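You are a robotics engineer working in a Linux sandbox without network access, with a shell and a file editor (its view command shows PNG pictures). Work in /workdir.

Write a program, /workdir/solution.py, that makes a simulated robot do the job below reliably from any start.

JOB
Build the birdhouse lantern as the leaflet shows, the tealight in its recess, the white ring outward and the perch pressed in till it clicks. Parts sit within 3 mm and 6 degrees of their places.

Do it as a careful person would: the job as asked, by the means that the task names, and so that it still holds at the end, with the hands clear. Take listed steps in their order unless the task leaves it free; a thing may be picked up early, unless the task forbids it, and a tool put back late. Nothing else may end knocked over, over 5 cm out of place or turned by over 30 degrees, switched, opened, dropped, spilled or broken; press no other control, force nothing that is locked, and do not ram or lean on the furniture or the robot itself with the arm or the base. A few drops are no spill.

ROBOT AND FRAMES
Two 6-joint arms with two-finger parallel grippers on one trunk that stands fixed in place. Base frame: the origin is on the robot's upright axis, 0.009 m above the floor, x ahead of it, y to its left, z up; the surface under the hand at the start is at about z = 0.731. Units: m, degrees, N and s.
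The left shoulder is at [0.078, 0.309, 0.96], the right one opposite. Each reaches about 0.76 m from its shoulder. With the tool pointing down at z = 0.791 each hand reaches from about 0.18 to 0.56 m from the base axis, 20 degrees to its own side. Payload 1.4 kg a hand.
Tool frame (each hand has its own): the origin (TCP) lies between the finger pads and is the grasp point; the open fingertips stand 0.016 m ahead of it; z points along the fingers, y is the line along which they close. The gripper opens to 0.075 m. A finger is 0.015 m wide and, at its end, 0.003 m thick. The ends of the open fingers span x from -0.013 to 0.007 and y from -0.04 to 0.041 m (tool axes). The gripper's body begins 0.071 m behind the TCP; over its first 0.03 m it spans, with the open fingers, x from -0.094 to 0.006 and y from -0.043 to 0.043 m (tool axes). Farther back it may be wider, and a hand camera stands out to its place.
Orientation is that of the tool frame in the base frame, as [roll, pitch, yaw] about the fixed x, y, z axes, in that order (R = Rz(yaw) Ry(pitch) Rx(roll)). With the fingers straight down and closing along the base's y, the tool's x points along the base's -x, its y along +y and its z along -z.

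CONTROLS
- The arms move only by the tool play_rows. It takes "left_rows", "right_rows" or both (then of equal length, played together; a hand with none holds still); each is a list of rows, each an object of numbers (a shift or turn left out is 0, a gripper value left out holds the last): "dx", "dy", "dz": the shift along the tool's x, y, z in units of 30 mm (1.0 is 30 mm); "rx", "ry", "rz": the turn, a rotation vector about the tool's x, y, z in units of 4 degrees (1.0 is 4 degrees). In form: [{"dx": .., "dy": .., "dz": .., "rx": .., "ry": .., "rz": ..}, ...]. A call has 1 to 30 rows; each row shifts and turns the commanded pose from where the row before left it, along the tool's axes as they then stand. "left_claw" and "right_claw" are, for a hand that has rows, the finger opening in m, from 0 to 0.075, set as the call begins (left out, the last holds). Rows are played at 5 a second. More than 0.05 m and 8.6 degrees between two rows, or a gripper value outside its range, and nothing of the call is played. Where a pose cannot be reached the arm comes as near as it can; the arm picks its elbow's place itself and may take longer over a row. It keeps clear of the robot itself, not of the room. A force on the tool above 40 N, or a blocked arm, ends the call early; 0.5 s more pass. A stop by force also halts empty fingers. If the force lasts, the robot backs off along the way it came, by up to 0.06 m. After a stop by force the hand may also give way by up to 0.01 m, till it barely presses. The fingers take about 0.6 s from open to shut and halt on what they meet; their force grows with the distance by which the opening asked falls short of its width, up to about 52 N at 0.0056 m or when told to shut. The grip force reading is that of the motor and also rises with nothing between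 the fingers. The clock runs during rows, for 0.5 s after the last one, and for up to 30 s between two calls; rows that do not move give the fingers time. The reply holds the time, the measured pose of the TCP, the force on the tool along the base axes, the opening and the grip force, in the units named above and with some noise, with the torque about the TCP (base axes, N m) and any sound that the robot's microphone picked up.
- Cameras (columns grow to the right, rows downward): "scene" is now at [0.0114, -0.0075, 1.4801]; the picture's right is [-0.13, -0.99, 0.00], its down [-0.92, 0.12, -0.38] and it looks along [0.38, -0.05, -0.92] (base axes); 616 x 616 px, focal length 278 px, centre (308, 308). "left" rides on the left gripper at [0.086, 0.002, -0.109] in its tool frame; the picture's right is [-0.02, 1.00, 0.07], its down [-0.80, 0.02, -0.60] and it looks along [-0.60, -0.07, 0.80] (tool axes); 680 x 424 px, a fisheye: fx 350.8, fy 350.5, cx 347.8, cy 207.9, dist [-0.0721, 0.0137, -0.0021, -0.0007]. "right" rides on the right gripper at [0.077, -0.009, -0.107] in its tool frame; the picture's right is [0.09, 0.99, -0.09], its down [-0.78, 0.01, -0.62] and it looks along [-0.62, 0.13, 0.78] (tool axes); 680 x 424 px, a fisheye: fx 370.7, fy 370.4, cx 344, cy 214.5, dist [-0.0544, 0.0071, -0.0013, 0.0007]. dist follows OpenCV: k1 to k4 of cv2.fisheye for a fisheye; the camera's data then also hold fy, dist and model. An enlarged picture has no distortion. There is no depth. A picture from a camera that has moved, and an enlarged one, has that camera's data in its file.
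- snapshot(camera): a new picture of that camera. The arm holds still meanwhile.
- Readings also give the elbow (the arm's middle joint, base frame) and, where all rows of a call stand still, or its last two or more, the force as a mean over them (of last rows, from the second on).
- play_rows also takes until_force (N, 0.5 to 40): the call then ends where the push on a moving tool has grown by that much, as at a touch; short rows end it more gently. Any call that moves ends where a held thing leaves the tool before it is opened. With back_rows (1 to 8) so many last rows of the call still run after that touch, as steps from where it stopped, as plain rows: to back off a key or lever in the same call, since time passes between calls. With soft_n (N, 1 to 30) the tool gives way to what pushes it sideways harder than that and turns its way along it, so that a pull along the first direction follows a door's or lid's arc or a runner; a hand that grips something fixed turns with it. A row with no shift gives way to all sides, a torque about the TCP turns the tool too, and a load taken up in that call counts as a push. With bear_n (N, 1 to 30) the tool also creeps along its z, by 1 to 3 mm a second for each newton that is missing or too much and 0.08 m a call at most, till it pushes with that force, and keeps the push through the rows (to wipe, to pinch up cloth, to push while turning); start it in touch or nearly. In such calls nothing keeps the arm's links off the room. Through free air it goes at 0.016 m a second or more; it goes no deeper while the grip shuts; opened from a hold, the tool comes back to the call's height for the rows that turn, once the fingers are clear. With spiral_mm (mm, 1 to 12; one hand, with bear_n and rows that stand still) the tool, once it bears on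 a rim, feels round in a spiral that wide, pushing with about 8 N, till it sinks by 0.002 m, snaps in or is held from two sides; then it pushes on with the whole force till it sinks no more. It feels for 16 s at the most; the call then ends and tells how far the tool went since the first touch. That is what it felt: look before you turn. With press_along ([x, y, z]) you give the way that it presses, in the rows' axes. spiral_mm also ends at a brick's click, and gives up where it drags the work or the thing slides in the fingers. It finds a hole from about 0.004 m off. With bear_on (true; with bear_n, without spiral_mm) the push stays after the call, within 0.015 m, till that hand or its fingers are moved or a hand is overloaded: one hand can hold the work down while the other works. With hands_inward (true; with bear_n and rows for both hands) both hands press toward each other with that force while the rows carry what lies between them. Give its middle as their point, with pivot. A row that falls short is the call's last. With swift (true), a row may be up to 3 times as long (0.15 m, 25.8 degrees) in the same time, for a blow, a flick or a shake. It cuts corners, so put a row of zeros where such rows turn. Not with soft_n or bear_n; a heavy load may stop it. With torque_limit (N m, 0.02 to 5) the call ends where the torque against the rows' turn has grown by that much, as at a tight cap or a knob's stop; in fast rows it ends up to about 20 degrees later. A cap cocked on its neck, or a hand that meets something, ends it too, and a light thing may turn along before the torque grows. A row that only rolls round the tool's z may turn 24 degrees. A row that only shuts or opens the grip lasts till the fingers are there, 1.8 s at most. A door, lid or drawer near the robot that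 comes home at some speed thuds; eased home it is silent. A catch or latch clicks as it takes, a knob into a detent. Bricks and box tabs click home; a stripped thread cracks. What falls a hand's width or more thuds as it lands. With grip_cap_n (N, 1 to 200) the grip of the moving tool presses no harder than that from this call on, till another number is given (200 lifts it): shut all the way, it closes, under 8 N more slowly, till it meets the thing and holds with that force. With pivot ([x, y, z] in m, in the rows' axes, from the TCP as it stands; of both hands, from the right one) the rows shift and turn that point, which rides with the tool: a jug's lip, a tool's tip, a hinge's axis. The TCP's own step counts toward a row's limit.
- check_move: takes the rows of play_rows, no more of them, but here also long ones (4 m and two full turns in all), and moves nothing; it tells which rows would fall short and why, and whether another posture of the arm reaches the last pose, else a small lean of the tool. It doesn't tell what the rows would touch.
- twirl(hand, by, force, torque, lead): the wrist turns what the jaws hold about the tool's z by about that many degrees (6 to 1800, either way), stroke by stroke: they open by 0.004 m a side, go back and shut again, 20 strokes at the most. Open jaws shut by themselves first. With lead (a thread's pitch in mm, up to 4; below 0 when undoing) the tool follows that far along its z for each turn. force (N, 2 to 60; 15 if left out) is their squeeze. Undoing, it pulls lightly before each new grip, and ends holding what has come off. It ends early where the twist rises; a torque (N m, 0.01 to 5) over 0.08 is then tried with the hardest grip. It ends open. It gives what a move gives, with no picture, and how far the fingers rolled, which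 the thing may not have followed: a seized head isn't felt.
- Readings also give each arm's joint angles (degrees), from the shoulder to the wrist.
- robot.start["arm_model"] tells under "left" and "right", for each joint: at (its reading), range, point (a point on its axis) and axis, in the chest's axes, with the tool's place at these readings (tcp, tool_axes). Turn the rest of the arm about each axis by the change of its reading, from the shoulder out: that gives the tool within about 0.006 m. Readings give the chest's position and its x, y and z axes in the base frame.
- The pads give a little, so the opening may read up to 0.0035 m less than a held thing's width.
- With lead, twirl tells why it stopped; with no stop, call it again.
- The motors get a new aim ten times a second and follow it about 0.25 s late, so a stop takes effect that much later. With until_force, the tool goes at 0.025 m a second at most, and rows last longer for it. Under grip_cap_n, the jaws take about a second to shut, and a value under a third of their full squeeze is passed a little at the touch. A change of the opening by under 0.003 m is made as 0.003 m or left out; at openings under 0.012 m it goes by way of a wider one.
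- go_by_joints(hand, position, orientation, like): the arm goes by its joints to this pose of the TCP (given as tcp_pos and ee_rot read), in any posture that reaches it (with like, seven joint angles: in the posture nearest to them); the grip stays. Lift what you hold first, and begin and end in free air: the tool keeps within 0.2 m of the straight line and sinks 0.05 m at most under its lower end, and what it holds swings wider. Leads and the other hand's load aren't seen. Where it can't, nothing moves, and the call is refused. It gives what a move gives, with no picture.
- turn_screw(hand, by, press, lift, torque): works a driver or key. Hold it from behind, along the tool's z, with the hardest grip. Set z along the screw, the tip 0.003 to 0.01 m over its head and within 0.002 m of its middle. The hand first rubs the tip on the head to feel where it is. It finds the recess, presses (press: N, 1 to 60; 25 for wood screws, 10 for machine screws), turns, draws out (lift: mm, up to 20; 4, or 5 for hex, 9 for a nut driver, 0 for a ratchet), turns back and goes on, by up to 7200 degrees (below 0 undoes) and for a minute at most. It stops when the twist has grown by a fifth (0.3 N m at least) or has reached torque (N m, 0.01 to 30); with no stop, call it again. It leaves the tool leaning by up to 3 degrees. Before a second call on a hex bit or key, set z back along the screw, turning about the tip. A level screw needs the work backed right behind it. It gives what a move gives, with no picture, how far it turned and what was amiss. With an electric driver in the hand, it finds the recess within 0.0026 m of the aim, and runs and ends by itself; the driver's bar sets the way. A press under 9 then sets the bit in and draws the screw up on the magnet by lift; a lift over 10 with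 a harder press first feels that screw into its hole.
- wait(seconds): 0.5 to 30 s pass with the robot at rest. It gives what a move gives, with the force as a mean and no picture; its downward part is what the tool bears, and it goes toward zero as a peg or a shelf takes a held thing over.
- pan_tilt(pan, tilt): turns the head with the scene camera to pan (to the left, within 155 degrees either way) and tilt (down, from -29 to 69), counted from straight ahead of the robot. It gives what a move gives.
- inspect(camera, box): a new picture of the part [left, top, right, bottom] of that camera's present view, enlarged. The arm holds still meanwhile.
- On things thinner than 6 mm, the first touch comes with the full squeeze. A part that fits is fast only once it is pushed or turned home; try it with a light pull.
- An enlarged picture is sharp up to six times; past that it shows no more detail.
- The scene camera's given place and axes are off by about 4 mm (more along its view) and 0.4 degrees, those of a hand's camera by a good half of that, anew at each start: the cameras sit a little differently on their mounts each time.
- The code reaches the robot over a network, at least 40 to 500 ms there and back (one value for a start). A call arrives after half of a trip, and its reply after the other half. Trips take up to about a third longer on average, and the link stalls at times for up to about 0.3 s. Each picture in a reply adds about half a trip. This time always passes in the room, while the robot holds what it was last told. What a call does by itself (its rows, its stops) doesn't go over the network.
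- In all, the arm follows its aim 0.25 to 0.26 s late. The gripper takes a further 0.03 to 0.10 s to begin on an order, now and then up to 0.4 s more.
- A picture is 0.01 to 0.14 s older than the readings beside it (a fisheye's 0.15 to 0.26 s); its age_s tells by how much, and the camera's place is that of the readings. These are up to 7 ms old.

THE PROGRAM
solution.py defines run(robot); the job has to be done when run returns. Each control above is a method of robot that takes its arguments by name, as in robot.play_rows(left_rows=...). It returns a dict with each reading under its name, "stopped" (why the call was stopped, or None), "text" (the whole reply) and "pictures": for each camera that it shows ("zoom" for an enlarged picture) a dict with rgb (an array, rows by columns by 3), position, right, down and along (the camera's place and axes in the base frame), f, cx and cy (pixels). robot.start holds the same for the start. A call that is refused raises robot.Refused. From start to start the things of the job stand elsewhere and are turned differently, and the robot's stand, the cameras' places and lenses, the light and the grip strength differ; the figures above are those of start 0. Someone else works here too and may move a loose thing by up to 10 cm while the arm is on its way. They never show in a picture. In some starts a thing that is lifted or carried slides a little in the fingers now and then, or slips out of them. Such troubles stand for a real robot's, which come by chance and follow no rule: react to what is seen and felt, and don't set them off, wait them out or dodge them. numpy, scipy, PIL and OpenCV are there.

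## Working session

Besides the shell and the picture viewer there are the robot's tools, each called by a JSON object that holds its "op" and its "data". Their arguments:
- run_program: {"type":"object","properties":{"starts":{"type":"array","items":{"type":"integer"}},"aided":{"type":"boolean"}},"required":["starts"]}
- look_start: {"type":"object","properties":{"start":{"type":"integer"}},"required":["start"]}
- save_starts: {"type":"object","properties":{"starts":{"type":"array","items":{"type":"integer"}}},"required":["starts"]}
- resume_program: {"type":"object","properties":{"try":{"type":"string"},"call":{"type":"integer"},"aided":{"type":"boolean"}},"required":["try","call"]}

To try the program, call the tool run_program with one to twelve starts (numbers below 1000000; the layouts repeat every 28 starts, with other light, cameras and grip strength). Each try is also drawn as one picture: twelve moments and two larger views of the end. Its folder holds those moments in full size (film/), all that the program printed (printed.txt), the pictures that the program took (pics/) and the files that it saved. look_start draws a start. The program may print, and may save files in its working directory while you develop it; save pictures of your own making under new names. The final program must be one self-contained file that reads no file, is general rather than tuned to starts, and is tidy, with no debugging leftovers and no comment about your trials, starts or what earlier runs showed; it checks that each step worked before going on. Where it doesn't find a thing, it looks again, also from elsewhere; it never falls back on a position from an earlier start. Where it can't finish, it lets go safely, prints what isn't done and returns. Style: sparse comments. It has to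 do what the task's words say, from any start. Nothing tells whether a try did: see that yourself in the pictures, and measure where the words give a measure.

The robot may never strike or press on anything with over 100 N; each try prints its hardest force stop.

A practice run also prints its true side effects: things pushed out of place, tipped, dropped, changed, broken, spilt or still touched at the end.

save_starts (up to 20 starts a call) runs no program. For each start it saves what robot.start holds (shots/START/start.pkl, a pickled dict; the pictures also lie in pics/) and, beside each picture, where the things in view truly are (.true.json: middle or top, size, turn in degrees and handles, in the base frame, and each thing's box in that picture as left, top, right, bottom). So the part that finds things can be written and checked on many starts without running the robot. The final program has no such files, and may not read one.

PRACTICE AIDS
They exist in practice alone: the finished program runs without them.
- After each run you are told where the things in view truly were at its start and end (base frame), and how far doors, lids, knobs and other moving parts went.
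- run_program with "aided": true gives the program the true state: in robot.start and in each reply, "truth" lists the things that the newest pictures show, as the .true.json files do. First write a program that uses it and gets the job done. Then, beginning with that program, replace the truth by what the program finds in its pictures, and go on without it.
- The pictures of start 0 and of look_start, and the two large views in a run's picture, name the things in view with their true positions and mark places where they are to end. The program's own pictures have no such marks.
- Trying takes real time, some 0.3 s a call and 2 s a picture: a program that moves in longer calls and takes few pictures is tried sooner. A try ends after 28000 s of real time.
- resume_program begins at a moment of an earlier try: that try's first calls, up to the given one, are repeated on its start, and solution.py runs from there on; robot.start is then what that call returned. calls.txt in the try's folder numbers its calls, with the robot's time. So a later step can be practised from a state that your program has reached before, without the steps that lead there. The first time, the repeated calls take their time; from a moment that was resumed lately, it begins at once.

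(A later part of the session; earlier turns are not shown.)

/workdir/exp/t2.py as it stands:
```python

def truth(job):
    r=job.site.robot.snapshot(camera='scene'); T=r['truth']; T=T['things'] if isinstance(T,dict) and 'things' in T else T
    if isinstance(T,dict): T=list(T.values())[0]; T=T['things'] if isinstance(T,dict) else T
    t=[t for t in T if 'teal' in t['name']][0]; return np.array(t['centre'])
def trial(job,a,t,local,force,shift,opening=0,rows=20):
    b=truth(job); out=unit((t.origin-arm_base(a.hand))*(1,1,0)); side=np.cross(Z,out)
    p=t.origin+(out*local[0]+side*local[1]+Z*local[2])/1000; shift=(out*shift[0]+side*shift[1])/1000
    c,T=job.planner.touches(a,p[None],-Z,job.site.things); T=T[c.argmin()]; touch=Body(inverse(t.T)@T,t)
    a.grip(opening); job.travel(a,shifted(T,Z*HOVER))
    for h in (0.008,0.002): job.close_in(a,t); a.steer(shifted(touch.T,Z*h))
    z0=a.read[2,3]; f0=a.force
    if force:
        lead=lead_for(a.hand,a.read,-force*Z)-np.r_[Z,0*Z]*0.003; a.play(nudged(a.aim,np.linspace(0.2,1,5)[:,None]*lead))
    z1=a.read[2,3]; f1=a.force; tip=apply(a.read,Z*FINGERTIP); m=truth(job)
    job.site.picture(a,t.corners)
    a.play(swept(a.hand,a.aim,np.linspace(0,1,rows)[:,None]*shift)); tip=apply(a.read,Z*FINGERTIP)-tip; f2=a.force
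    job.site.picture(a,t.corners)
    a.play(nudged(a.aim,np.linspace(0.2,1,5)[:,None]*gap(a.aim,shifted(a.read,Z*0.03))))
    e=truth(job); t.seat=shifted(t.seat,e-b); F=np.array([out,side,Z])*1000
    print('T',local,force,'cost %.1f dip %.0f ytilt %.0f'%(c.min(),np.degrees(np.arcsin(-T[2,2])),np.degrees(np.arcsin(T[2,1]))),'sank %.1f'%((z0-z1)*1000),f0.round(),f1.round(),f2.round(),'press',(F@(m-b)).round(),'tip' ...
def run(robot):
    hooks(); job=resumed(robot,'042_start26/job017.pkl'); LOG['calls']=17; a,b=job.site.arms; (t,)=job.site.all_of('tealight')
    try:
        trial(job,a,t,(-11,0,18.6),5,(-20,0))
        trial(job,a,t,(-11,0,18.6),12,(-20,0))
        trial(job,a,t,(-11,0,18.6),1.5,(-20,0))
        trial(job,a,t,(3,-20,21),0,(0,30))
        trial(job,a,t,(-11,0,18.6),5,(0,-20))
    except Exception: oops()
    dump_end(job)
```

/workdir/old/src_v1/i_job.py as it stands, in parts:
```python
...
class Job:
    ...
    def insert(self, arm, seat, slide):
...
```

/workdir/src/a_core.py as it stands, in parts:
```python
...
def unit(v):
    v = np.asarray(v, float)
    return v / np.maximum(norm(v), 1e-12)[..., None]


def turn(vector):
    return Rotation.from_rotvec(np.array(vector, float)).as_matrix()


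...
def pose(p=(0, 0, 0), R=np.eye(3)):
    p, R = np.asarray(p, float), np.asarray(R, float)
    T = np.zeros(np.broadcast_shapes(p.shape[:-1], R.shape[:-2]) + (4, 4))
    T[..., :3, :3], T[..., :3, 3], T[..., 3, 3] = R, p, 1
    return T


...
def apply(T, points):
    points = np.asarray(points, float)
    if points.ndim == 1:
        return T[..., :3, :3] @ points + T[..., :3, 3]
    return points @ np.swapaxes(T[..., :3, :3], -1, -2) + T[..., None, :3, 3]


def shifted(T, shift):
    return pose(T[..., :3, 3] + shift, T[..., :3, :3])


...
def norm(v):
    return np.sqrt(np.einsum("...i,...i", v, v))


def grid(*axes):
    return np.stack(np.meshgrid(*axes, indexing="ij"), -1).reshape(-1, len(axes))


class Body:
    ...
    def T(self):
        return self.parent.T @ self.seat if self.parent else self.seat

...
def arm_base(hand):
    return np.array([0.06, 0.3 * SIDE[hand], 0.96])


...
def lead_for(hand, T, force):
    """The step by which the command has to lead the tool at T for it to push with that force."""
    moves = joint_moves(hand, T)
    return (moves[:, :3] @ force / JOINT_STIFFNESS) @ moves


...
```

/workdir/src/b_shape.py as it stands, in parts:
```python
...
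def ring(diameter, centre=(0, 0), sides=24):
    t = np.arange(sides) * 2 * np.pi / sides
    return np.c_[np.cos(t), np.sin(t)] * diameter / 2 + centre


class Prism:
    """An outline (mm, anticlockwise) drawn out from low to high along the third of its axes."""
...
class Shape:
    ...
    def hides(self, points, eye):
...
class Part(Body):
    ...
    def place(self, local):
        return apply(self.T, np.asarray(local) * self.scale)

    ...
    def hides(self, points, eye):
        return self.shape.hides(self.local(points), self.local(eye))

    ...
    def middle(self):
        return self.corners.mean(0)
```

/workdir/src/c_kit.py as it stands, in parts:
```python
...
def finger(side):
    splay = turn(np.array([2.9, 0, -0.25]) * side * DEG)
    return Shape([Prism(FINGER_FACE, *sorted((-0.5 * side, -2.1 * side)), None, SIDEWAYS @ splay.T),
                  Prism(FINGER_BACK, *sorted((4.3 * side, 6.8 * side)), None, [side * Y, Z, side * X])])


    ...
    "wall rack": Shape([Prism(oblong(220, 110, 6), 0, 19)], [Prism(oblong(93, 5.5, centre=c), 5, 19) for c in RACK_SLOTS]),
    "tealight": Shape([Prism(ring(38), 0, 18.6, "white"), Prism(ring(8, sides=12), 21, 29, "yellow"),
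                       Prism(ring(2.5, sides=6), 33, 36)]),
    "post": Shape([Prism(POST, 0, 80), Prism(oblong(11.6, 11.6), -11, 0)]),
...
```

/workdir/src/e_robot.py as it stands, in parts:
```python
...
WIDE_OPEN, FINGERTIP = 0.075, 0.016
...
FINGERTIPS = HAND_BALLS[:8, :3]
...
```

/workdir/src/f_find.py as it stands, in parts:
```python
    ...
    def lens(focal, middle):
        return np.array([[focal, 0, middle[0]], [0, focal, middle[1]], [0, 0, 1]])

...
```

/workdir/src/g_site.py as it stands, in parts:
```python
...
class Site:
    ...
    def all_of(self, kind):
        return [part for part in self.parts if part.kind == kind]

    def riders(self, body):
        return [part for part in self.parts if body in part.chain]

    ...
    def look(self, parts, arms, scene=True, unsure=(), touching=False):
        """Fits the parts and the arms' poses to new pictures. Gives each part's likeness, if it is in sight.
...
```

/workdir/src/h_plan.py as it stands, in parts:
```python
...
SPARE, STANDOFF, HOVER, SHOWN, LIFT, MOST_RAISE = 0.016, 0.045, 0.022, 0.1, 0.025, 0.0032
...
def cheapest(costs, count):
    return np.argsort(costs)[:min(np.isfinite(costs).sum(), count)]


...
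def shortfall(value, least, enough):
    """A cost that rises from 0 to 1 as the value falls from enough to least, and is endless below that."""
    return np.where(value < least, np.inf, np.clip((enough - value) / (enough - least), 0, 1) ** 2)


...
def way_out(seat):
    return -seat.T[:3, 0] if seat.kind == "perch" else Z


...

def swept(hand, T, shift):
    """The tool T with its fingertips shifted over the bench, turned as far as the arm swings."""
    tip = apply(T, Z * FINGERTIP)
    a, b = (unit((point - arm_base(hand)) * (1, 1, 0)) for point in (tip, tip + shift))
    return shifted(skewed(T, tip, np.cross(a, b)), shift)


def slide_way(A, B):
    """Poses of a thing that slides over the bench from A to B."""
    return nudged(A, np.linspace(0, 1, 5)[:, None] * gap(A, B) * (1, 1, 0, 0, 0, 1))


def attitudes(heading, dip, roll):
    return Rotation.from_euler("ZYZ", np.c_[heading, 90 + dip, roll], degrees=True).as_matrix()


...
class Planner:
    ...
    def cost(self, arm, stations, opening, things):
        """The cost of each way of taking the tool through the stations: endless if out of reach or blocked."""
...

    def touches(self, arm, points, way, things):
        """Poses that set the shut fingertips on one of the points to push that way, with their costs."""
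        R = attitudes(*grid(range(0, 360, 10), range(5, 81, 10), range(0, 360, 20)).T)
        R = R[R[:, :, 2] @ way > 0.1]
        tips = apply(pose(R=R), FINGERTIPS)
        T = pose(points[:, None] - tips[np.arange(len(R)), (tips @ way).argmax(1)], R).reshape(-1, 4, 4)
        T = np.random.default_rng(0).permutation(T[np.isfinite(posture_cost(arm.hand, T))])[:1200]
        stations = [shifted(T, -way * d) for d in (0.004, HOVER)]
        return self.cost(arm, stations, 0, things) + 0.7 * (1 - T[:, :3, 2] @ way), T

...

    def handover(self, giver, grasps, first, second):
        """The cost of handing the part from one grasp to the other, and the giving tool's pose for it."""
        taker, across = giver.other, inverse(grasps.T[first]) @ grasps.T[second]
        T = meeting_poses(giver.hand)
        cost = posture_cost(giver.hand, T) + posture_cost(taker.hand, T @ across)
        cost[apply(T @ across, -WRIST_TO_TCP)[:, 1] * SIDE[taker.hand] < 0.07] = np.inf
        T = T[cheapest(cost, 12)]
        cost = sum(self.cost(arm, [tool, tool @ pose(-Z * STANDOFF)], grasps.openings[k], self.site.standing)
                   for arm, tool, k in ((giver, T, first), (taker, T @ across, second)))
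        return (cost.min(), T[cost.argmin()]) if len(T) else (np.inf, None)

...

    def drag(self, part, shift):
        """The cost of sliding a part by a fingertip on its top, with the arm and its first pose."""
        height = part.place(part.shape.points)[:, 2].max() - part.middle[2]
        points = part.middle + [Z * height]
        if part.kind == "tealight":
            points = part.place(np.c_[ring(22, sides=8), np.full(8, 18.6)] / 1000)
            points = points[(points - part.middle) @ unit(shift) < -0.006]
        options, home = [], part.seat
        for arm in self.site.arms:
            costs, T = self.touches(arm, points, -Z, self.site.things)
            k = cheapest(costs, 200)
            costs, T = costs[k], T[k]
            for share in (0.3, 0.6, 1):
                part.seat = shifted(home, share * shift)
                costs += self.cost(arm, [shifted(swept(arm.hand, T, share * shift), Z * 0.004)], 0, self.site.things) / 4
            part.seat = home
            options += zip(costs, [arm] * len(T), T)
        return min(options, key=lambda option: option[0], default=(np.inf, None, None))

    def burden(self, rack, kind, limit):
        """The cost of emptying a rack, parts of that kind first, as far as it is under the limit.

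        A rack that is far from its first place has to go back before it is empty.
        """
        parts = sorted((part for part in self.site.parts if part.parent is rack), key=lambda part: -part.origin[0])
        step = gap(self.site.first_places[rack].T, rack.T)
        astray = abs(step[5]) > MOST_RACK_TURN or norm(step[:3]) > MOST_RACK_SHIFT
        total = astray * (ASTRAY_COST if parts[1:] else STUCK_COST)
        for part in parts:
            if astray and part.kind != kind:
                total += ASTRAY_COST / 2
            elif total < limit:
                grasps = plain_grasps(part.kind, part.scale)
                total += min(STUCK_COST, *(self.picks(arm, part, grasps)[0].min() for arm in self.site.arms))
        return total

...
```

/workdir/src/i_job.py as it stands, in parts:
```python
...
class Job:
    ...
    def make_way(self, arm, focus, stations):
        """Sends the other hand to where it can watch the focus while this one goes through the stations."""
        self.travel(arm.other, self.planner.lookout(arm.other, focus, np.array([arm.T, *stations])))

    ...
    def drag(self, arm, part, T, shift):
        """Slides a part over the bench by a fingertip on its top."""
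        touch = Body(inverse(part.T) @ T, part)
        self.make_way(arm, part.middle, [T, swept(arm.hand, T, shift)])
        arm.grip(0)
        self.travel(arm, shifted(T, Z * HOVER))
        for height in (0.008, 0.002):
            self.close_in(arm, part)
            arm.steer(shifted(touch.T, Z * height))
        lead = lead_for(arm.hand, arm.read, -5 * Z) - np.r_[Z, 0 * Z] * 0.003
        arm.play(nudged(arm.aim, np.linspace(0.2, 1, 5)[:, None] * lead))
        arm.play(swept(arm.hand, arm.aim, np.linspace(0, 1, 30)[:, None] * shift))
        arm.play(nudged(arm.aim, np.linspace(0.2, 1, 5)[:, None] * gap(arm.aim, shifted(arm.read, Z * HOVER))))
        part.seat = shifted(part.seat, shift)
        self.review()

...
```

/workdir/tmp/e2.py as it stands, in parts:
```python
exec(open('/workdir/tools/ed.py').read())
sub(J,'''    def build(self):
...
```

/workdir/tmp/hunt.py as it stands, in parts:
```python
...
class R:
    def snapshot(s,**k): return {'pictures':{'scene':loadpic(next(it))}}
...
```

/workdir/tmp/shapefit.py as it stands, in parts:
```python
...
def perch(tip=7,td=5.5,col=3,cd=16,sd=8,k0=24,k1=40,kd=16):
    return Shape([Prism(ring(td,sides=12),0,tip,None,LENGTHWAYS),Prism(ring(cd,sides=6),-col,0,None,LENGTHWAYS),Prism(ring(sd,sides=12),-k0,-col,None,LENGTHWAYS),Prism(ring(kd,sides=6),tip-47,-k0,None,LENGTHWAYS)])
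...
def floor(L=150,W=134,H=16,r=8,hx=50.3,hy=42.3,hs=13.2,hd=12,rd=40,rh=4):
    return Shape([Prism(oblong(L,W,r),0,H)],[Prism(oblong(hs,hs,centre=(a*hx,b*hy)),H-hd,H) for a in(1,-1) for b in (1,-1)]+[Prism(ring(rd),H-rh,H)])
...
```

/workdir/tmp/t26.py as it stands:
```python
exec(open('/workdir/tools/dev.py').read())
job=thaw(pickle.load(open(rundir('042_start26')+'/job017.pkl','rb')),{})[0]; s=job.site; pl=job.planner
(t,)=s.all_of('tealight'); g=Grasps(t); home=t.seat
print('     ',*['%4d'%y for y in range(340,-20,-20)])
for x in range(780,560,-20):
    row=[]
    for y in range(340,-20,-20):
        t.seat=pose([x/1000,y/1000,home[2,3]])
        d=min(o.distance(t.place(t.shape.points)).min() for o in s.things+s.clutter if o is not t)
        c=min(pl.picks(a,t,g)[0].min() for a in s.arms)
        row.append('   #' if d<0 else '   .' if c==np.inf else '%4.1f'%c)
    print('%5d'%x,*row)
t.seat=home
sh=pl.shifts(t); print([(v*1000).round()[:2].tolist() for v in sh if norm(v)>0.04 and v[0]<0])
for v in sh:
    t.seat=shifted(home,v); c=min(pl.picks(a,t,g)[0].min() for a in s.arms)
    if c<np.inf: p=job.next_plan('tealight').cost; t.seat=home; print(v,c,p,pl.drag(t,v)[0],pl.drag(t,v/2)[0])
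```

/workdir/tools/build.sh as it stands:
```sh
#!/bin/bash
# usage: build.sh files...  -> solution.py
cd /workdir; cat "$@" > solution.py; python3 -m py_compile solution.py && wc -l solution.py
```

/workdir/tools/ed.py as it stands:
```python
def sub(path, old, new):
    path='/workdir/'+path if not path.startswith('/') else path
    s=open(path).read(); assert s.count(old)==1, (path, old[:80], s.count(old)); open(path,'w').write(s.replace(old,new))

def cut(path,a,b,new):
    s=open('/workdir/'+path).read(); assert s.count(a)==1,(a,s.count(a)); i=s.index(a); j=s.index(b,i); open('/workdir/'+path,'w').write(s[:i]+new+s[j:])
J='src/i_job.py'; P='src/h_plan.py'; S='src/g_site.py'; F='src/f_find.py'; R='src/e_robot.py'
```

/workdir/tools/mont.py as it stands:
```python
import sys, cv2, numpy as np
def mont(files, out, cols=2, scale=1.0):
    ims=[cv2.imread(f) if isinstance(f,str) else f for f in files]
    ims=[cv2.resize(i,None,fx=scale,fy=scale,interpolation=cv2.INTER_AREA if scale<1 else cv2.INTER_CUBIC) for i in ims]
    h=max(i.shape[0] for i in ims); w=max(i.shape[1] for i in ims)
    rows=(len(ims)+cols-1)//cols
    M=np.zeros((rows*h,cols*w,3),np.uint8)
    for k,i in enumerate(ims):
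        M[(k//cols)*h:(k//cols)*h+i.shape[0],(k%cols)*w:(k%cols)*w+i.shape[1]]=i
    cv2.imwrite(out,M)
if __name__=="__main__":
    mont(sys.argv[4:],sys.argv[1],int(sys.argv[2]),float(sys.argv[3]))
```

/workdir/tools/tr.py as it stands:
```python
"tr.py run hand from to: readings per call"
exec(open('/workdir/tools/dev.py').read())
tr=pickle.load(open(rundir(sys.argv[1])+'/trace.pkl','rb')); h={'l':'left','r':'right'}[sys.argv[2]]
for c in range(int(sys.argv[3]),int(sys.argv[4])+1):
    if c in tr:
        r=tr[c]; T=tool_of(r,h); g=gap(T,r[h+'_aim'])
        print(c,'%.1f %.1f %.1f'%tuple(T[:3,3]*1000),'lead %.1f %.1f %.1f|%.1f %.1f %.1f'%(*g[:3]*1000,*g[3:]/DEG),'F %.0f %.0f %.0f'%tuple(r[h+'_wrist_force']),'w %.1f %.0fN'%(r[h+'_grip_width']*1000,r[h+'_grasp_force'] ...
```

```bash
cd /workdir && grep -v "^ L\|grip" $(ls -d runs/043*)/log.txt | cut -c1-250
```

```text
T (-11, 0, 18.6) 5 cost 1.5 dip 35 ytilt -54 sank 9.2 [ 2. -0.  1.] [-8.  1.  8.] [ 3. -1.  4.] press [3. 1. 0.] tip [-18.  -1.   1.] moved [-23.   0.   0.]
  !c52 stops so far: 1, the hardest at 65 N stopped in row 2 (left hand): the force on the tool passed its limit at 65 N (the readings are from after the stop); the commanded pose is now the measured one
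T (-11, 0, 18.6) 12 cost 0.6 dip 35 ytilt 54 sank 13.5 [-5.  1.  2.] [-7.  1. 16.] [37. -1. -3.] press [11. -0.  0.] tip [-23.  -4. -15.] moved [-23.  -2.   1.]
  !c55 stops so far: 1, the hardest at 65 N
  !c56 stops so far: 2, the hardest at 65 N stopped in row 2 (left hand): the force on the tool passed its limit at 53 N (the readings are from after the stop); the commanded pose is now the measured one
TROUBLE the left arm met something on its way
END calls 56 scale 0.987 level 0.7427
```

```bash
cd /workdir && ls runs/043_start26/pics/*.png runs/043_start26/film | tr '\n' ' ' | sed 's#runs/043_start26/pics/##g'; python3 tools/tr.py 043_start26 l 26 56 | cut -c1-90
```

```text
020_zoom.png 021_scene.png 026_zoom.png 030_zoom.png 035_scene.png 036_zoom.png 038_zoom.png 041_scene.png 042_scene.png 047_zoom.png 052_zoom.png 056_scene.png 057_zoom.png 059_zoom.png 062_scene.png 063_scene.png  runs/043_start26/film: 00_0s.png 01_8s.png 02_36s.png 03_45s.png 04_53s.png 05_60s.png 06_60s.png 07_68s.png 08_77s.png 09_83s.png 10_83s.png 11_85s.png 27 763.6 182.4 777.1 lead 1.8 -0.9 4.2|-0.2 -0.0 0.1 F -2 0 2 w 0.0 43N
28 764.0 181.6 775.9 lead 0.0 0.2 -0.7|-0.2 0.4 -0.0 F 2 -0 1 w 0.0 43N
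29 764.1 181.1 766.7 lead 0.7 0.2 8.1|-0.1 -0.5 0.1 F -8 1 8 w 0.0 43N
32 746.1 183.3 767.6 lead 1.8 0.7 -26.7|2.0 6.4 -0.7 F 3 -1 4 w 0.0 43N
34 744.3 183.1 793.9 lead -16.1 4.3 -53.0|1.9 6.2 -0.6 F 5 -1 -3 w 0.0 43N
37 744.3 183.1 793.8 lead 1.8 0.2 3.8|-0.1 -0.2 0.1 F 4 -0 -3 w 0.0 43N
38 761.4 178.3 975.8 lead -15.3 5.0 -178.2|-156.4 16.0 82.0 F 0 -1 -1 w 0.0 43N
39 742.5 182.2 798.5 lead 20.3 -5.0 178.2|-2.9 -14.6 -0.2 F -3 0 2 w 0.0 43N
41 740.6 184.3 784.3 lead 2.9 -2.8 13.0|-0.8 -0.5 0.2 F -3 1 2 w 0.0 43N
42 739.4 183.6 783.4 lead 1.4 0.2 -0.3|0.1 -0.1 -0.1 F 1 -1 0 w 0.0 43N
43 740.1 183.7 784.1 lead -0.2 0.2 -0.9|0.2 0.1 -0.1 F 1 -0 0 w 0.0 43N
45 740.1 185.5 780.2 lead 0.2 -0.7 4.0|0.3 -0.0 -0.0 F -2 0 1 w 0.0 43N
46 740.5 184.2 778.5 lead -0.1 1.6 0.5|0.3 0.0 0.1 F -5 1 2 w 0.0 43N
47 745.0 183.5 765.0 lead -4.5 1.5 12.7|0.1 -0.6 0.3 F -7 1 16 w 0.0 43N
50 722.3 183.9 750.2 lead -22.2 6.8 -46.5|4.8 12.8 0.7 F 37 -1 -3 w 0.0 44N
52 727.8 183.6 756.1 lead -47.5 10.5 -52.4|8.2 14.6 0.2 F 9 5 0 w 0.0 44N
55 727.8 183.6 756.3 lead 0.0 0.0 -0.2|0.2 -0.1 -0.1 F 10 4 0 w 0.0 44N
56 728.0 184.1 757.1 lead -0.2 -0.5 -1.0|2.3 -0.9 -0.2 F 15 3 -1 w 0.0 45N
```

View /workdir/runs/043_start26/film.png

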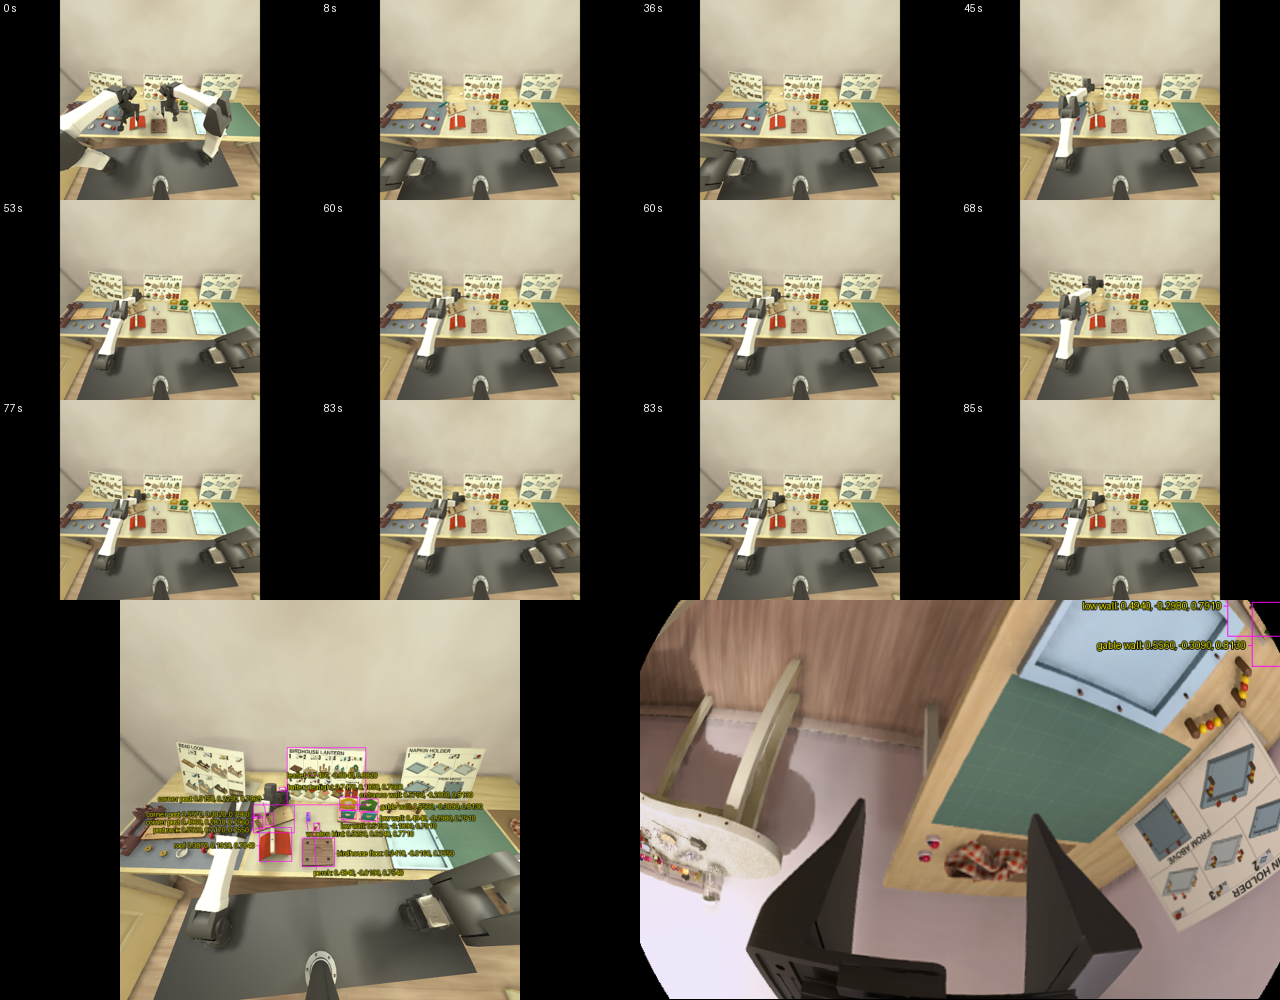

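```bash
cd /workdir && python3 - <<'E'
exec(open('/workdir/tools/ed.py').read())
cut('exp/t2.py','        trial(job,a,t,(-11,0,18.6),5,(-20,0))','    except Exception','''        trial(job,a,t,(-10,0,18.6),2,(-20,0))
        trial(job,a,t,(-10,0,18.6),2,(0,25))
        trial(job,a,t,(-10,0,18.6),4,(0,-25))
        trial(job,a,t,(-10,0,18.6),0.5,(-20,0))
        trial(job,a,t,(-10,0,18.6),4,(0,40),rows=8)
        trial(job,a,t,(8,17,21),0,(0,-35))
        trial(job,a,t,(-10,0,18.6),3,(-50,0),rows=30)
''')
sub('exp/t2.py',"T=T[c.argmin()];","c=c+3*(T[:,2,1]>0); T=T[c.argmin()];")
E
tools/build.sh src/*.py exp/hook.py exp/t2.py
```

```text
2712 solution.py
```

{"op": "resume_program", "data": {"try": "042_start26", "call": 17, "aided": true}}

```text
start 26: the program ran to its end; ended at 91 s after 52 calls; force stops 0; side effects: the hand isn't clear of bh light; picture: runs/044_start26/film.png
truly, at the start (base frame, m): birdhouse floor middle [0.341, -0.016, 0.755], turned 88.0 degrees; corner post middle [0.496, 0.281, 0.796], turned 109.0 degrees; corner post middle [0.557, 0.302, 0.796], turned -161.0 degrees; corner post middle [0.515, 0.225, 0.796], turned -166.0 degrees; corner post middle [0.577, 0.246, 0.796], turned -161.0 degrees; entrance wall middle [0.575, -0.2, 0.813], turned -100.0 degrees; low wall middle [0.513, -0.189, 0.791], turned 80.0 degrees; low wall middle [0.494, -0.298, 0.791], turned 80.0 degrees; gable wall middle [0.556, -0.309, 0.813], turned -100.0 degrees; roof middle [0.387, 0.192, 0.784], turned -83.0 degrees; wooden bird middle [0.526, 0.024, 0.771], turned 6.0 degrees; battery tealight middle [0.779, 0.181, 0.765], turned 104.0 degrees; perch middle [0.484, -0.019, 0.754], turned -125.0 degrees; wall rack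 middle [0.537, -0.249, 0.756], turned -100.0 degrees; post rack middle [0.552, 0.217, 0.755], turned -71.0 degrees; warp roller middle [0.365, 0.462, 0.763], turned -20.0 degrees
truly, at the end (base frame, m): birdhouse floor middle [0.341, -0.016, 0.755], turned 88.0 degrees; corner post middle [0.496, 0.281, 0.796], turned 109.0 degrees; corner post middle [0.557, 0.302, 0.796], turned -161.0 degrees; corner post middle [0.515, 0.225, 0.796], turned -166.0 degrees; corner post middle [0.576, 0.246, 0.796], turned -161.0 degrees; entrance wall middle [0.575, -0.2, 0.813], turned -100.0 degrees; low wall middle [0.513, -0.189, 0.791], turned 80.0 degrees; low wall middle [0.494, -0.298, 0.791], turned 80.0 degrees; gable wall middle [0.556, -0.309, 0.813], turned -100.0 degrees; roof middle [0.387, 0.192, 0.784], turned -83.0 degrees; wooden bird middle [0.526, 0.024, 0.771], turned 6.0 degrees; perch middle [0.484, -0.019, 0.754], turned -125.0 degrees; post rack middle [0.552, 0.217, 0.755], turned -71.0 degrees; leaflet middle [0.745, -0.084, 0.882], turned -99.0 degrees; spring comb middle [0.62, 0.383, 0.764], turned 43.0 degrees; spring comb middle [0.522, 0.43, 0.764], turned -39.0 degrees
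```

```bash
cd /workdir && grep -v "^ L\|grip" $(ls -d runs/044*)/log.txt | cut -c1-250
```

```text
T (-10, 0, 18.6) 2 cost 1.7 dip 35 ytilt -54 sank 2.8 [ 2. -2. -0.] [3. 0. 3.] [ 6. -2. -2.] press [2. 0. 0.] tip [-26.  -1. -12.] moved [ 3. -0.  1.]
  !c52 the left wrist leant on something, up to 9 N
T (-10, 0, 18.6) 2 cost 1.5 dip 35 ytilt -54 sank 7.8 [-8.  0.  2.] [-7.  1.  5.] [-8.  0.  3.] press [0. 0. 0.] tip [-3. 25. -7.] moved [3. 1. 0.]
Traceback (most recent call last):
  File "solution.py", line 2706, in run
    trial(job,a,t,(-10,0,18.6),4,(0,-25))
    ~~~~~^^^^^^^^^^^^^^^^^^^^^^^^^^^^^^^^
  File "solution.py", line 2699, in trial
    e=truth(job); t.seat=shifted(t.seat,e-b); F=np.array([out,side,Z])*1000
  File "solution.py", line 2684, in truth
    t=[t for t in T if 'teal' in t['name']][0]; return np.array(t['centre'])
      ~~~~~~~~~~~~~~~~~~~~~~~~~~~~~~~~~~~~~^^^
IndexError: list index out of range

END calls 69 scale 0.986 level 0.7435
```

```bash
cd /workdir && ls runs/044_start26/pics/*.png | tr '\n' ' ' | sed 's#runs/044_start26/pics/##g'; python3 - <<'E'
import sys,glob; sys.path.insert(0,'/workdir/tools')
from mont import mont
import cv2
out=[]
for r in ('043','044'):
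    fs=sorted(glob.glob(f'/workdir/runs/{r}_start26/pics/*.png'))
    for i,f in enumerate(fs[:-2]):
        if 'scene' in f and 'zoom' in fs[i-1] and 'zoom' in fs[i-2] and 'zoom' in fs[i+1] and i>2: out+=[cv2.resize(cv2.imread(g),(240,240)) for g in fs[i+1:i+3]]
mont(out[::2]+out[1::2],'/workdir/tmp/x.png',len(out)//2)
E
```

```text
021_zoom.png 022_scene.png 027_zoom.png 028_zoom.png 031_zoom.png 032_zoom.png 038_scene.png 039_zoom.png 041_zoom.png 044_scene.png 045_scene.png 048_zoom.png 053_zoom.png 058_scene.png 059_zoom.png 061_zoom.png 064_scene.png 065_scene.png 068_zoom.png 070_zoom.png 074_scene.png 075_zoom.png 077_zoom.png 080_scene.png 
```

View /workdir/tmp/x.png

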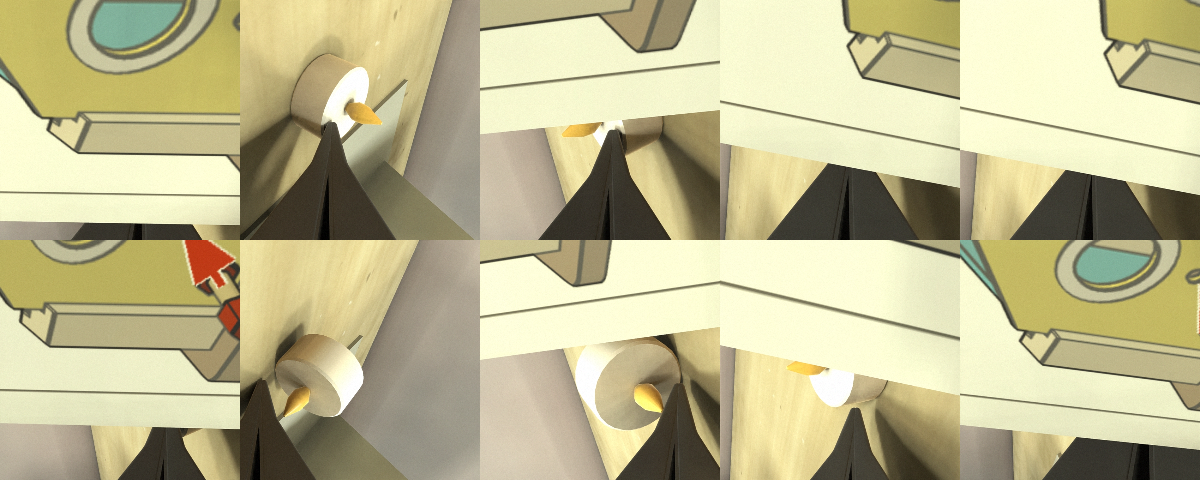

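```bash
cd /workdir && python3 - <<'E'
exec(open('/workdir/tools/ed.py').read())
cut('exp/t2.py','def truth(job)','def trial','''def truth(job):
    for cam in ('left','scene'):
        r=job.site.robot.snapshot(camera=cam); T=r['truth']; T=T['things'] if isinstance(T,dict) and 'things' in T else T
        for t in T:
            if 'teal' in t['name']: return np.array(t['centre'])
''')
cut('exp/t2.py','        trial(job,a,t,(-10,0,18.6),2,(-20,0))','    except Exception','''        job.make_way(b,job.floor.middle,[]); job.site.look([job.floor,*job.site.all_of('roof'),*job.site.riders(job.site.all_of('post rack')[0])],[a])
        trial(job,a,t,(8,-17,22),0,(0,35))
        trial(job,a,t,(0,-10,18.6),4,(0,-25))
        trial(job,a,t,(0,10,18.6),4,(-20,0))
        trial(job,a,t,(0,10,18.6),2,(0,25))
        trial(job,a,t,(0,10,18.6),2,(-20,0))
''')
sub('exp/t2.py',"042_start26","042_start11")
E
tools/build.sh src/*.py exp/hook.py exp/t2.py; cat > tmp/pp.py <<'E'
import sys,glob; sys.path.insert(0,'/workdir/tools')
from mont import mont
import cv2
out=[]
fs=sorted(glob.glob(f'/workdir/runs/{sys.argv[1]}_start*/pics/*.png'))
for i,f in enumerate(fs[:-3]):
    if 'zoom' not in f and 'zoom' in fs[i-1] and 'zoom' in fs[i+1] and 'zoom' in fs[i+2] and 'zoom' not in fs[i+3] and i>4: out+=[cv2.resize(cv2.imread(g),(200,200)) for g in fs[i+1:i+3]]
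mont(out[::2]+out[1::2],'/workdir/tmp/x.png',len(out)//2)
E
```

```text
2712 solution.py
```

{"op": "resume_program", "data": {"try": "042_start11", "call": 17, "aided": true}}

```text
start 11: the program ran to its end; ended at 165 s after 95 calls; force stops 0; side effects: the hand isn't clear of bh post1; picture: runs/045_start11/film.png
truly, at the start (base frame, m): birdhouse floor middle [0.522, -0.152, 0.74], turned -120.0 degrees; corner post middle [0.567, 0.176, 0.781], turned 163.0 degrees; corner post middle [0.627, 0.154, 0.781], turned 76.0 degrees; corner post middle [0.547, 0.122, 0.781], turned -22.0 degrees; corner post middle [0.607, 0.1, 0.781], turned 160.0 degrees; entrance wall middle [0.581, -0.353, 0.797], turned -120.0 degrees; low wall middle [0.527, -0.322, 0.776], turned 60.0 degrees; low wall middle [0.474, -0.416, 0.776], turned 60.0 degrees; gable wall middle [0.527, -0.447, 0.797], turned -120.0 degrees; roof middle [0.395, 0.042, 0.768], turned -89.0 degrees; wooden bird middle [0.687, -0.15, 0.756], turned -157.0 degrees; battery tealight middle [0.729, 0.08, 0.75], turned 162.0 degrees; perch middle [0.326, -0.185, 0.739], turned -88.0 degrees; napkin holder middle [0.308, -0.6, 0.745], turned -102.0 degrees; warp roller middle [0.437, 0.339, 0.749], turned -3.0 degrees; bead cup middle [0.44, 0.466, 0.743], turned -124.0 degrees
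truly, at the end (base frame, m): birdhouse floor middle [0.522, -0.152, 0.74], turned -120.0 degrees; corner post middle [0.559, 0.179, 0.781], turned 164.0 degrees; corner post middle [0.611, 0.16, 0.782], turned 70.0 degrees; corner post middle [0.539, 0.125, 0.781], turned -22.0 degrees; corner post middle [0.598, 0.103, 0.781], turned 160.0 degrees; entrance wall middle [0.581, -0.353, 0.797], turned -120.0 degrees; low wall middle [0.527, -0.322, 0.776], turned 60.0 degrees; low wall middle [0.474, -0.416, 0.776], turned 60.0 degrees; gable wall middle [0.527, -0.447, 0.797], turned -120.0 degrees; roof middle [0.395, 0.042, 0.768], turned -89.0 degrees; wooden bird middle [0.687, -0.15, 0.756], turned -157.0 degrees; battery tealight middle [0.73, 0.097, 0.75], turned -151.0 degrees; perch middle [0.326, -0.185, 0.739], turned -88.0 degrees; spring comb middle [0.705, 0.215, 0.752], turned -14.0 degrees; post rack middle [0.562, 0.096, 0.74], turned -110.0 degrees; spring comb middle [0.621, 0.266, 0.752], turned -25.0 degrees
```

```bash
cd /workdir && grep -v "^ L\|grip" $(ls -d runs/045*)/log.txt | cut -c1-250; python3 tmp/pp.py 045
```

```text
T (8, -17, 22) 0 cost 2.4 dip 35 ytilt -45 sank 0.0 [-5.  3.  2.] [-5.  3.  2.] [ 5. -2.  1.] press [0. 0. 0.] tip [ 2. 32.  2.] moved [ 1. 19.  0.]
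T (0, -10, 18.6) 4 cost 3.2 dip 35 ytilt -32 sank 7.7 [-4.  2.  0.] [ 5. -5.  6.] [-4.  3.  4.] press [0. 0. 0.] tip [ -6. -20. -11.] moved [1. 0. 0.]
T (0, 10, 18.6) 4 cost 2.9 dip 35 ytilt -45 sank 5.1 [ 2. -1.  4.] [ 3. -2. 12.] [ 6. -4. 10.] press [0. 0. 0.] tip [-14.   0.   5.] moved [0. 0. 0.]
T (0, 10, 18.6) 2 cost 3.1 dip 35 ytilt -32 sank 6.2 [-7.  3.  2.] [-1.  1.  4.] [-3.  1. -0.] press [0. 0. 0.] tip [ -7.  24. -13.] moved [ 5. -3.  0.]
T (0, 10, 18.6) 2 cost 3.0 dip 35 ytilt -45 sank 5.8 [-7.  1.  2.] [ 4. -1.  2.] [ 8. -1.  1.] press [1. 0. 0.] tip [-16.   0.   0.] moved [-12.  -1.   0.]
END calls 112 scale 0.955 level 0.7224
```

View /workdir/tmp/x.png

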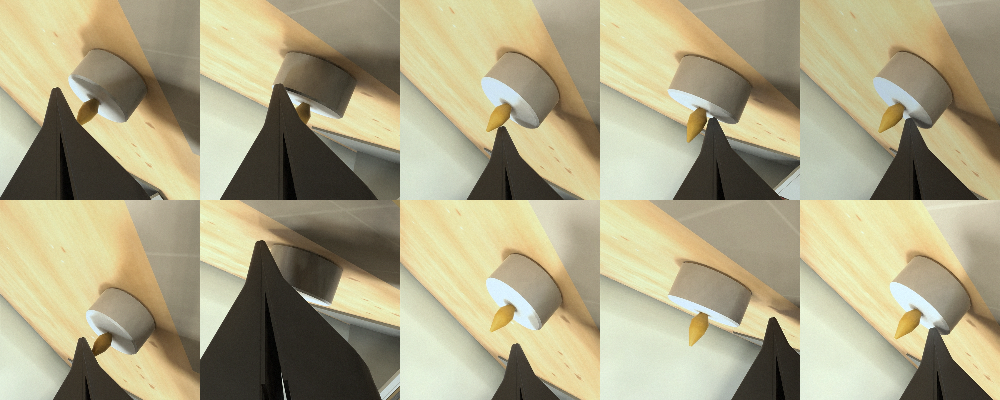

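```bash
cd /workdir && cat > tmp/e3.py <<'E'
exec(open('/workdir/tools/ed.py').read())
cut(P,'def swept(','def slide_way','''def swept(hand, T, shift):
    """The tool T with its fingertips shifted over the bench. It turns as the arm swings and steepens as it comes nearer."""
    tip = apply(T, Z * FINGERTIP)
    a, b = ((point - arm_base(hand)) * (1, 1, 0) for point in (tip, tip + shift))
    R = turn(np.cross(unit(a), unit(b))) @ turn(np.cross(Z, unit(a)) * 4 * (norm(a) - norm(b))[..., None])
    return pose(tip + shift, R) @ shifted(T, -tip)


''')
cut(P,'    def touches(','    def handover','''    def touches(self, arm, R, points, way, things):
        """Poses that set the shut fingertips on the points in these attitudes to push that way, with their costs."""
        tips = apply(pose(R=R), FINGERTIPS)
        T = pose(points - tips[np.arange(len(R)), (tips @ way).argmax(1)], R)
        stations = [shifted(T, -way * d) for d in (0.004, HOVER)]
        return self.cost(arm, stations, 0, things) + 0.7 * shortfall(R[:, :, 2] @ way, 0.1, 1) ** 0.5, T

    def backing(self, arm, seat, things):
        """The cost and the pose of setting the shut fingers against the house right behind the perch."""
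        R = attitudes(*grid(range(0, 360, 10), range(5, 81, 10), range(0, 360, 20)).T)
        costs, T = self.touches(arm, R[R[:, :, 2] @ way_out(seat) > 0.1], seat.place((0.088, 0, 0)), way_out(seat), things)
        return costs.min(), T[costs.argmin()]

''')
cut(P,'    def drag(self, part, shift):','    def burden','''    def drag(self, part, shift):
        """The cost of sliding a part by a fingertip on its top, with the arm and its first pose.

        The tealight is swept along by its flame, with the side of the finger.
        """
        R = attitudes(*grid(range(-90, 91, 10), range(20, 81, 5), range(0, 360, 20)).T)
        points, slant = np.r_[part.middle[:2], part.place(part.shape.points)[:, 2].max()], 0
        if part.kind == "tealight":
            heading = unit(R[:, :, 2] * (1, 1, 0))
            slant = heading @ unit(shift)
            points = part.place(Z * 0.0186) + 0.007 * heading - 0.012 * unit(unit(shift) - slant[:, None] * heading)
        options, home = [], part.seat
        for arm in self.site.arms:
            costs, T = self.touches(arm, R, points, -Z, self.site.things)
            costs += 3 * shortfall(-abs(slant), -0.72, -0.3)
            if len(k := cheapest(costs, 200)):
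                costs, T = costs[k], T[k]
                lenses = apply(T, arm.lens.seat[:3, 3])
                costs += 3 * np.any([leaflet.hides(part.middle + 0 * lenses, lenses) for leaflet in self.site.leaflets], 0)
                for share in (0.3, 0.6, 1):
                    part.seat = shifted(home, share * shift)
                    costs += self.cost(arm, [shifted(swept(arm.hand, T, share * shift), Z * 0.004)], 0, self.site.things) / 4
                part.seat = home
                options.append((costs.min(), arm, T[costs.argmin()]))
        return min(options, key=lambda option: option[0], default=(np.inf, None, None))

''')
sub(J,'''lead_for(arm.hand, arm.read, -5 * Z) - np.r_[Z, 0 * Z] * 0.003''','''lead_for(arm.hand, arm.read, -4 * Z * (part.kind != "tealight")) - np.r_[Z, 0 * Z] * 0.003''')
sub('src/c_kit.py','''Prism(ring(38), 0, 18.6, "white"), Prism(ring(8, sides=12), 21, 29, "yellow"),
                       Prism(ring(2.5, sides=6), 33, 36)]),''','''Prism(ring(38), 0, 18.6, "white"), Prism(ring(7.4, sides=12), 18.6, 32)]),''')
E
python3 tmp/e3.py; sed -i '/^print(.     .,/,/^t.seat=home/d' tmp/t26.py; sed -i 's/^sh=pl.shifts(t).*/sh=pl.shifts(t)/' tmp/t26.py; time python3 tmp/t26.py; sed -n '/^DROP/,$p' runs/042_start11/log.txt | cut -c1-210 | sed -E 's/ (flo|pos|tea)[0-9]+//g' | head -40
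```

```text
[-0.09  0.    0.  ] 3.19137857267914 5.145689083075702 inf inf
[-0.1039  0.06    0.    ] 4.4759455253648674 6.289055152899211 inf inf
[-0.1159  0.0311  0.    ] 2.3289615347988497 3.936801771660967 inf inf
[-0.12  0.    0.  ] 1.1857198397391653 2.7786078860152124 inf inf
[-0.1061  0.1061  0.    ] 1.2819444754212381 2.874832521697285 10.341257336508983 10.594320813276477
DROP c479 low wall [ 500. -331.  884.]
  !c481 heard: thud
  grip c481 0.0 mm 41.7 N
Setback: the low wall slipped out of the fingers
HUNT c491 low wall / 19 95 None [ 390. -299.  723.] lean 90  1s
PLAN c491 t1192 cpu259 low wall 1.1 right [[-13.0, 0.0, 69.0]] pitch 30 30 skew 0/0 slide 0 [48.  0.] 
 L74 c496 sr walR87 gab88 ent97 low90 r[0.8 1.3 1.2 | 0.4 -0.2 0.1] low[-0.0 1.1 0.6 | 7.9 0.0 0.1]
 L75 c498 r low84 r[-2.0 1.6 0.7 | 0.4 0.4 0.1]
  grip c502 3.2 mm 55.0 N
 L76 c504 r low*78 low*[-3.1 0.2 1.8 | -0.1 -0.2 -0.1]
 L77 c508 slr low*84 l[-1.3 -2.9 0.3 | -0.4 0.5 -0.0] r[0.6 -1.5 0.1 | -0.4 -0.4 0.2] low*[1.7 -0.6 -1.0 | 0.0 0.1 0.6]
   miss [-0.2, -2.2, 23.8] [-0.2, -2.2, 23.8] [-0.2, 0.0, 0.0] [1, 2, 1]
 L78 c514 slr low*84 r[0.5 -2.4 -0.1 | -0.1 -0.1 -0.3] low*[-0.6 0.2 -0.1 | 0.1 -0.0 0.1]
   miss [2.8, -1.0, 4.3] [2.8, -1.3, 4.6] [-0.0, -0.3, -0.3] [-2, -2, 0]
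  !c521 stopped in row 9 (right hand): the force on the tool changed by as much as was asked; the commanded pose now lies on the row's line, as far along as the tool got
 L79 c525 lr low*85 low*[0.3 -0.1 -0.5 | 0.1 -0.1 0.0]
   miss [8.5, 4.5, -1.5] [8.5, 3.4, 1.2] [0.8, -2.1, -1.1] [2, 4, 4]
 L80 c530 slr low*85 r[-0.6 2.0 0.0 | 0.1 -0.0 0.3] low*[-0.2 -0.4 0.5 | 0.1 -0.0 -0.2]
   miss [0.7, 1.1, 5.8] [0.7, 2.3, 5.9] [0.1, -0.1, 1.1] [-2, -1, -1]
 L81 c539 lr low*83 r[1.5 -1.4 0.9 | -0.1 -0.4 -0.5] low*[0.4 0.6 -0.6 | -0.2 0.2 -0.2]
   miss [3.0, -1.7, 0.5] [2.9, -0.1, 2.2] [0.5, -1.0, 1.9] [1, 1, 6]
 L82 c546 slr low*84 r[0.6 -1.7 -0.4 | -0.1 -0.0 -0.2] low*[-0.2 -0.2 0.5 | 0.0 -0.1 0.2]
   miss [2.7, -1.6, 3.3] [2.6, -4.0, 3.4] [-0.2, -0.1, -2.1] [1, 1, -1]
  !c553 stopped in row 5 (right hand): the force on the tool changed by as much as was asked; the commanded pose now lies on the row's line, as far along as the tool got
 L83 c557 lr low*86 low*[-0.0 0.2 -0.5 | 0.0 -0.0 -0.2]
   miss [-1.9, -1.1, 0.3] [-1.9, -1.2, 0.7] [-0.2, -0.2, 0.0] [-1, -2, 0]
 L84 c563 slr low*85 r[-0.5 1.2 0.8 | 0.1 -0.1 0.2] low*[-0.4 -0.4 0.5 | 0.0 -0.1 0.2]
   miss [0.5, 1.2, 6.0] [0.5, 0.9, 6.1] [0.1, -0.1, -0.2] [-1, 0, 2]
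 L85 c572 lr low*85 low*[0.4 -0.0 0.0 | -0.0 0.3 0.2]
   miss [-1.0, -0.4, -8.1] [-1.0, -1.1, -8.7] [-0.1, 0.5, -0.6] [2, 2, 0]
 L86 c581 lr low*73 r[1.4 -1.1 -0.1 | -0.0 -0.3 -0.1] low*[0.3 0.5 -0.7 | -0.5 -0.6 -0.1]
   miss [0.7, 0.5, -76.8] [0.7, 0.8, -75.9] [0.4, -0.6, 0.4] [-2, -2, 1]
 L87 c585 lr low94 r[1.1 -2.2 -0.7 | -0.2 -0.1 -0.3] low[0.8 -0.2 0.3 | -0.1 -0.6 -0.1]
Setback: there is no way to take the low wall to its place
Setback: there is no way to take the low wall to its place
Setback: there is no way to take the low wall to its place
TROUBLE there is no way to take the low wall to its place
UNDONE ['low wall', 'entrance wall', 'gable wall', 'perch', 'roof', 'bird']
END calls 605 scale 0.957 level 0.7209
real	0m25.277s
user	0m24.495s
sys	0m0.466s
```

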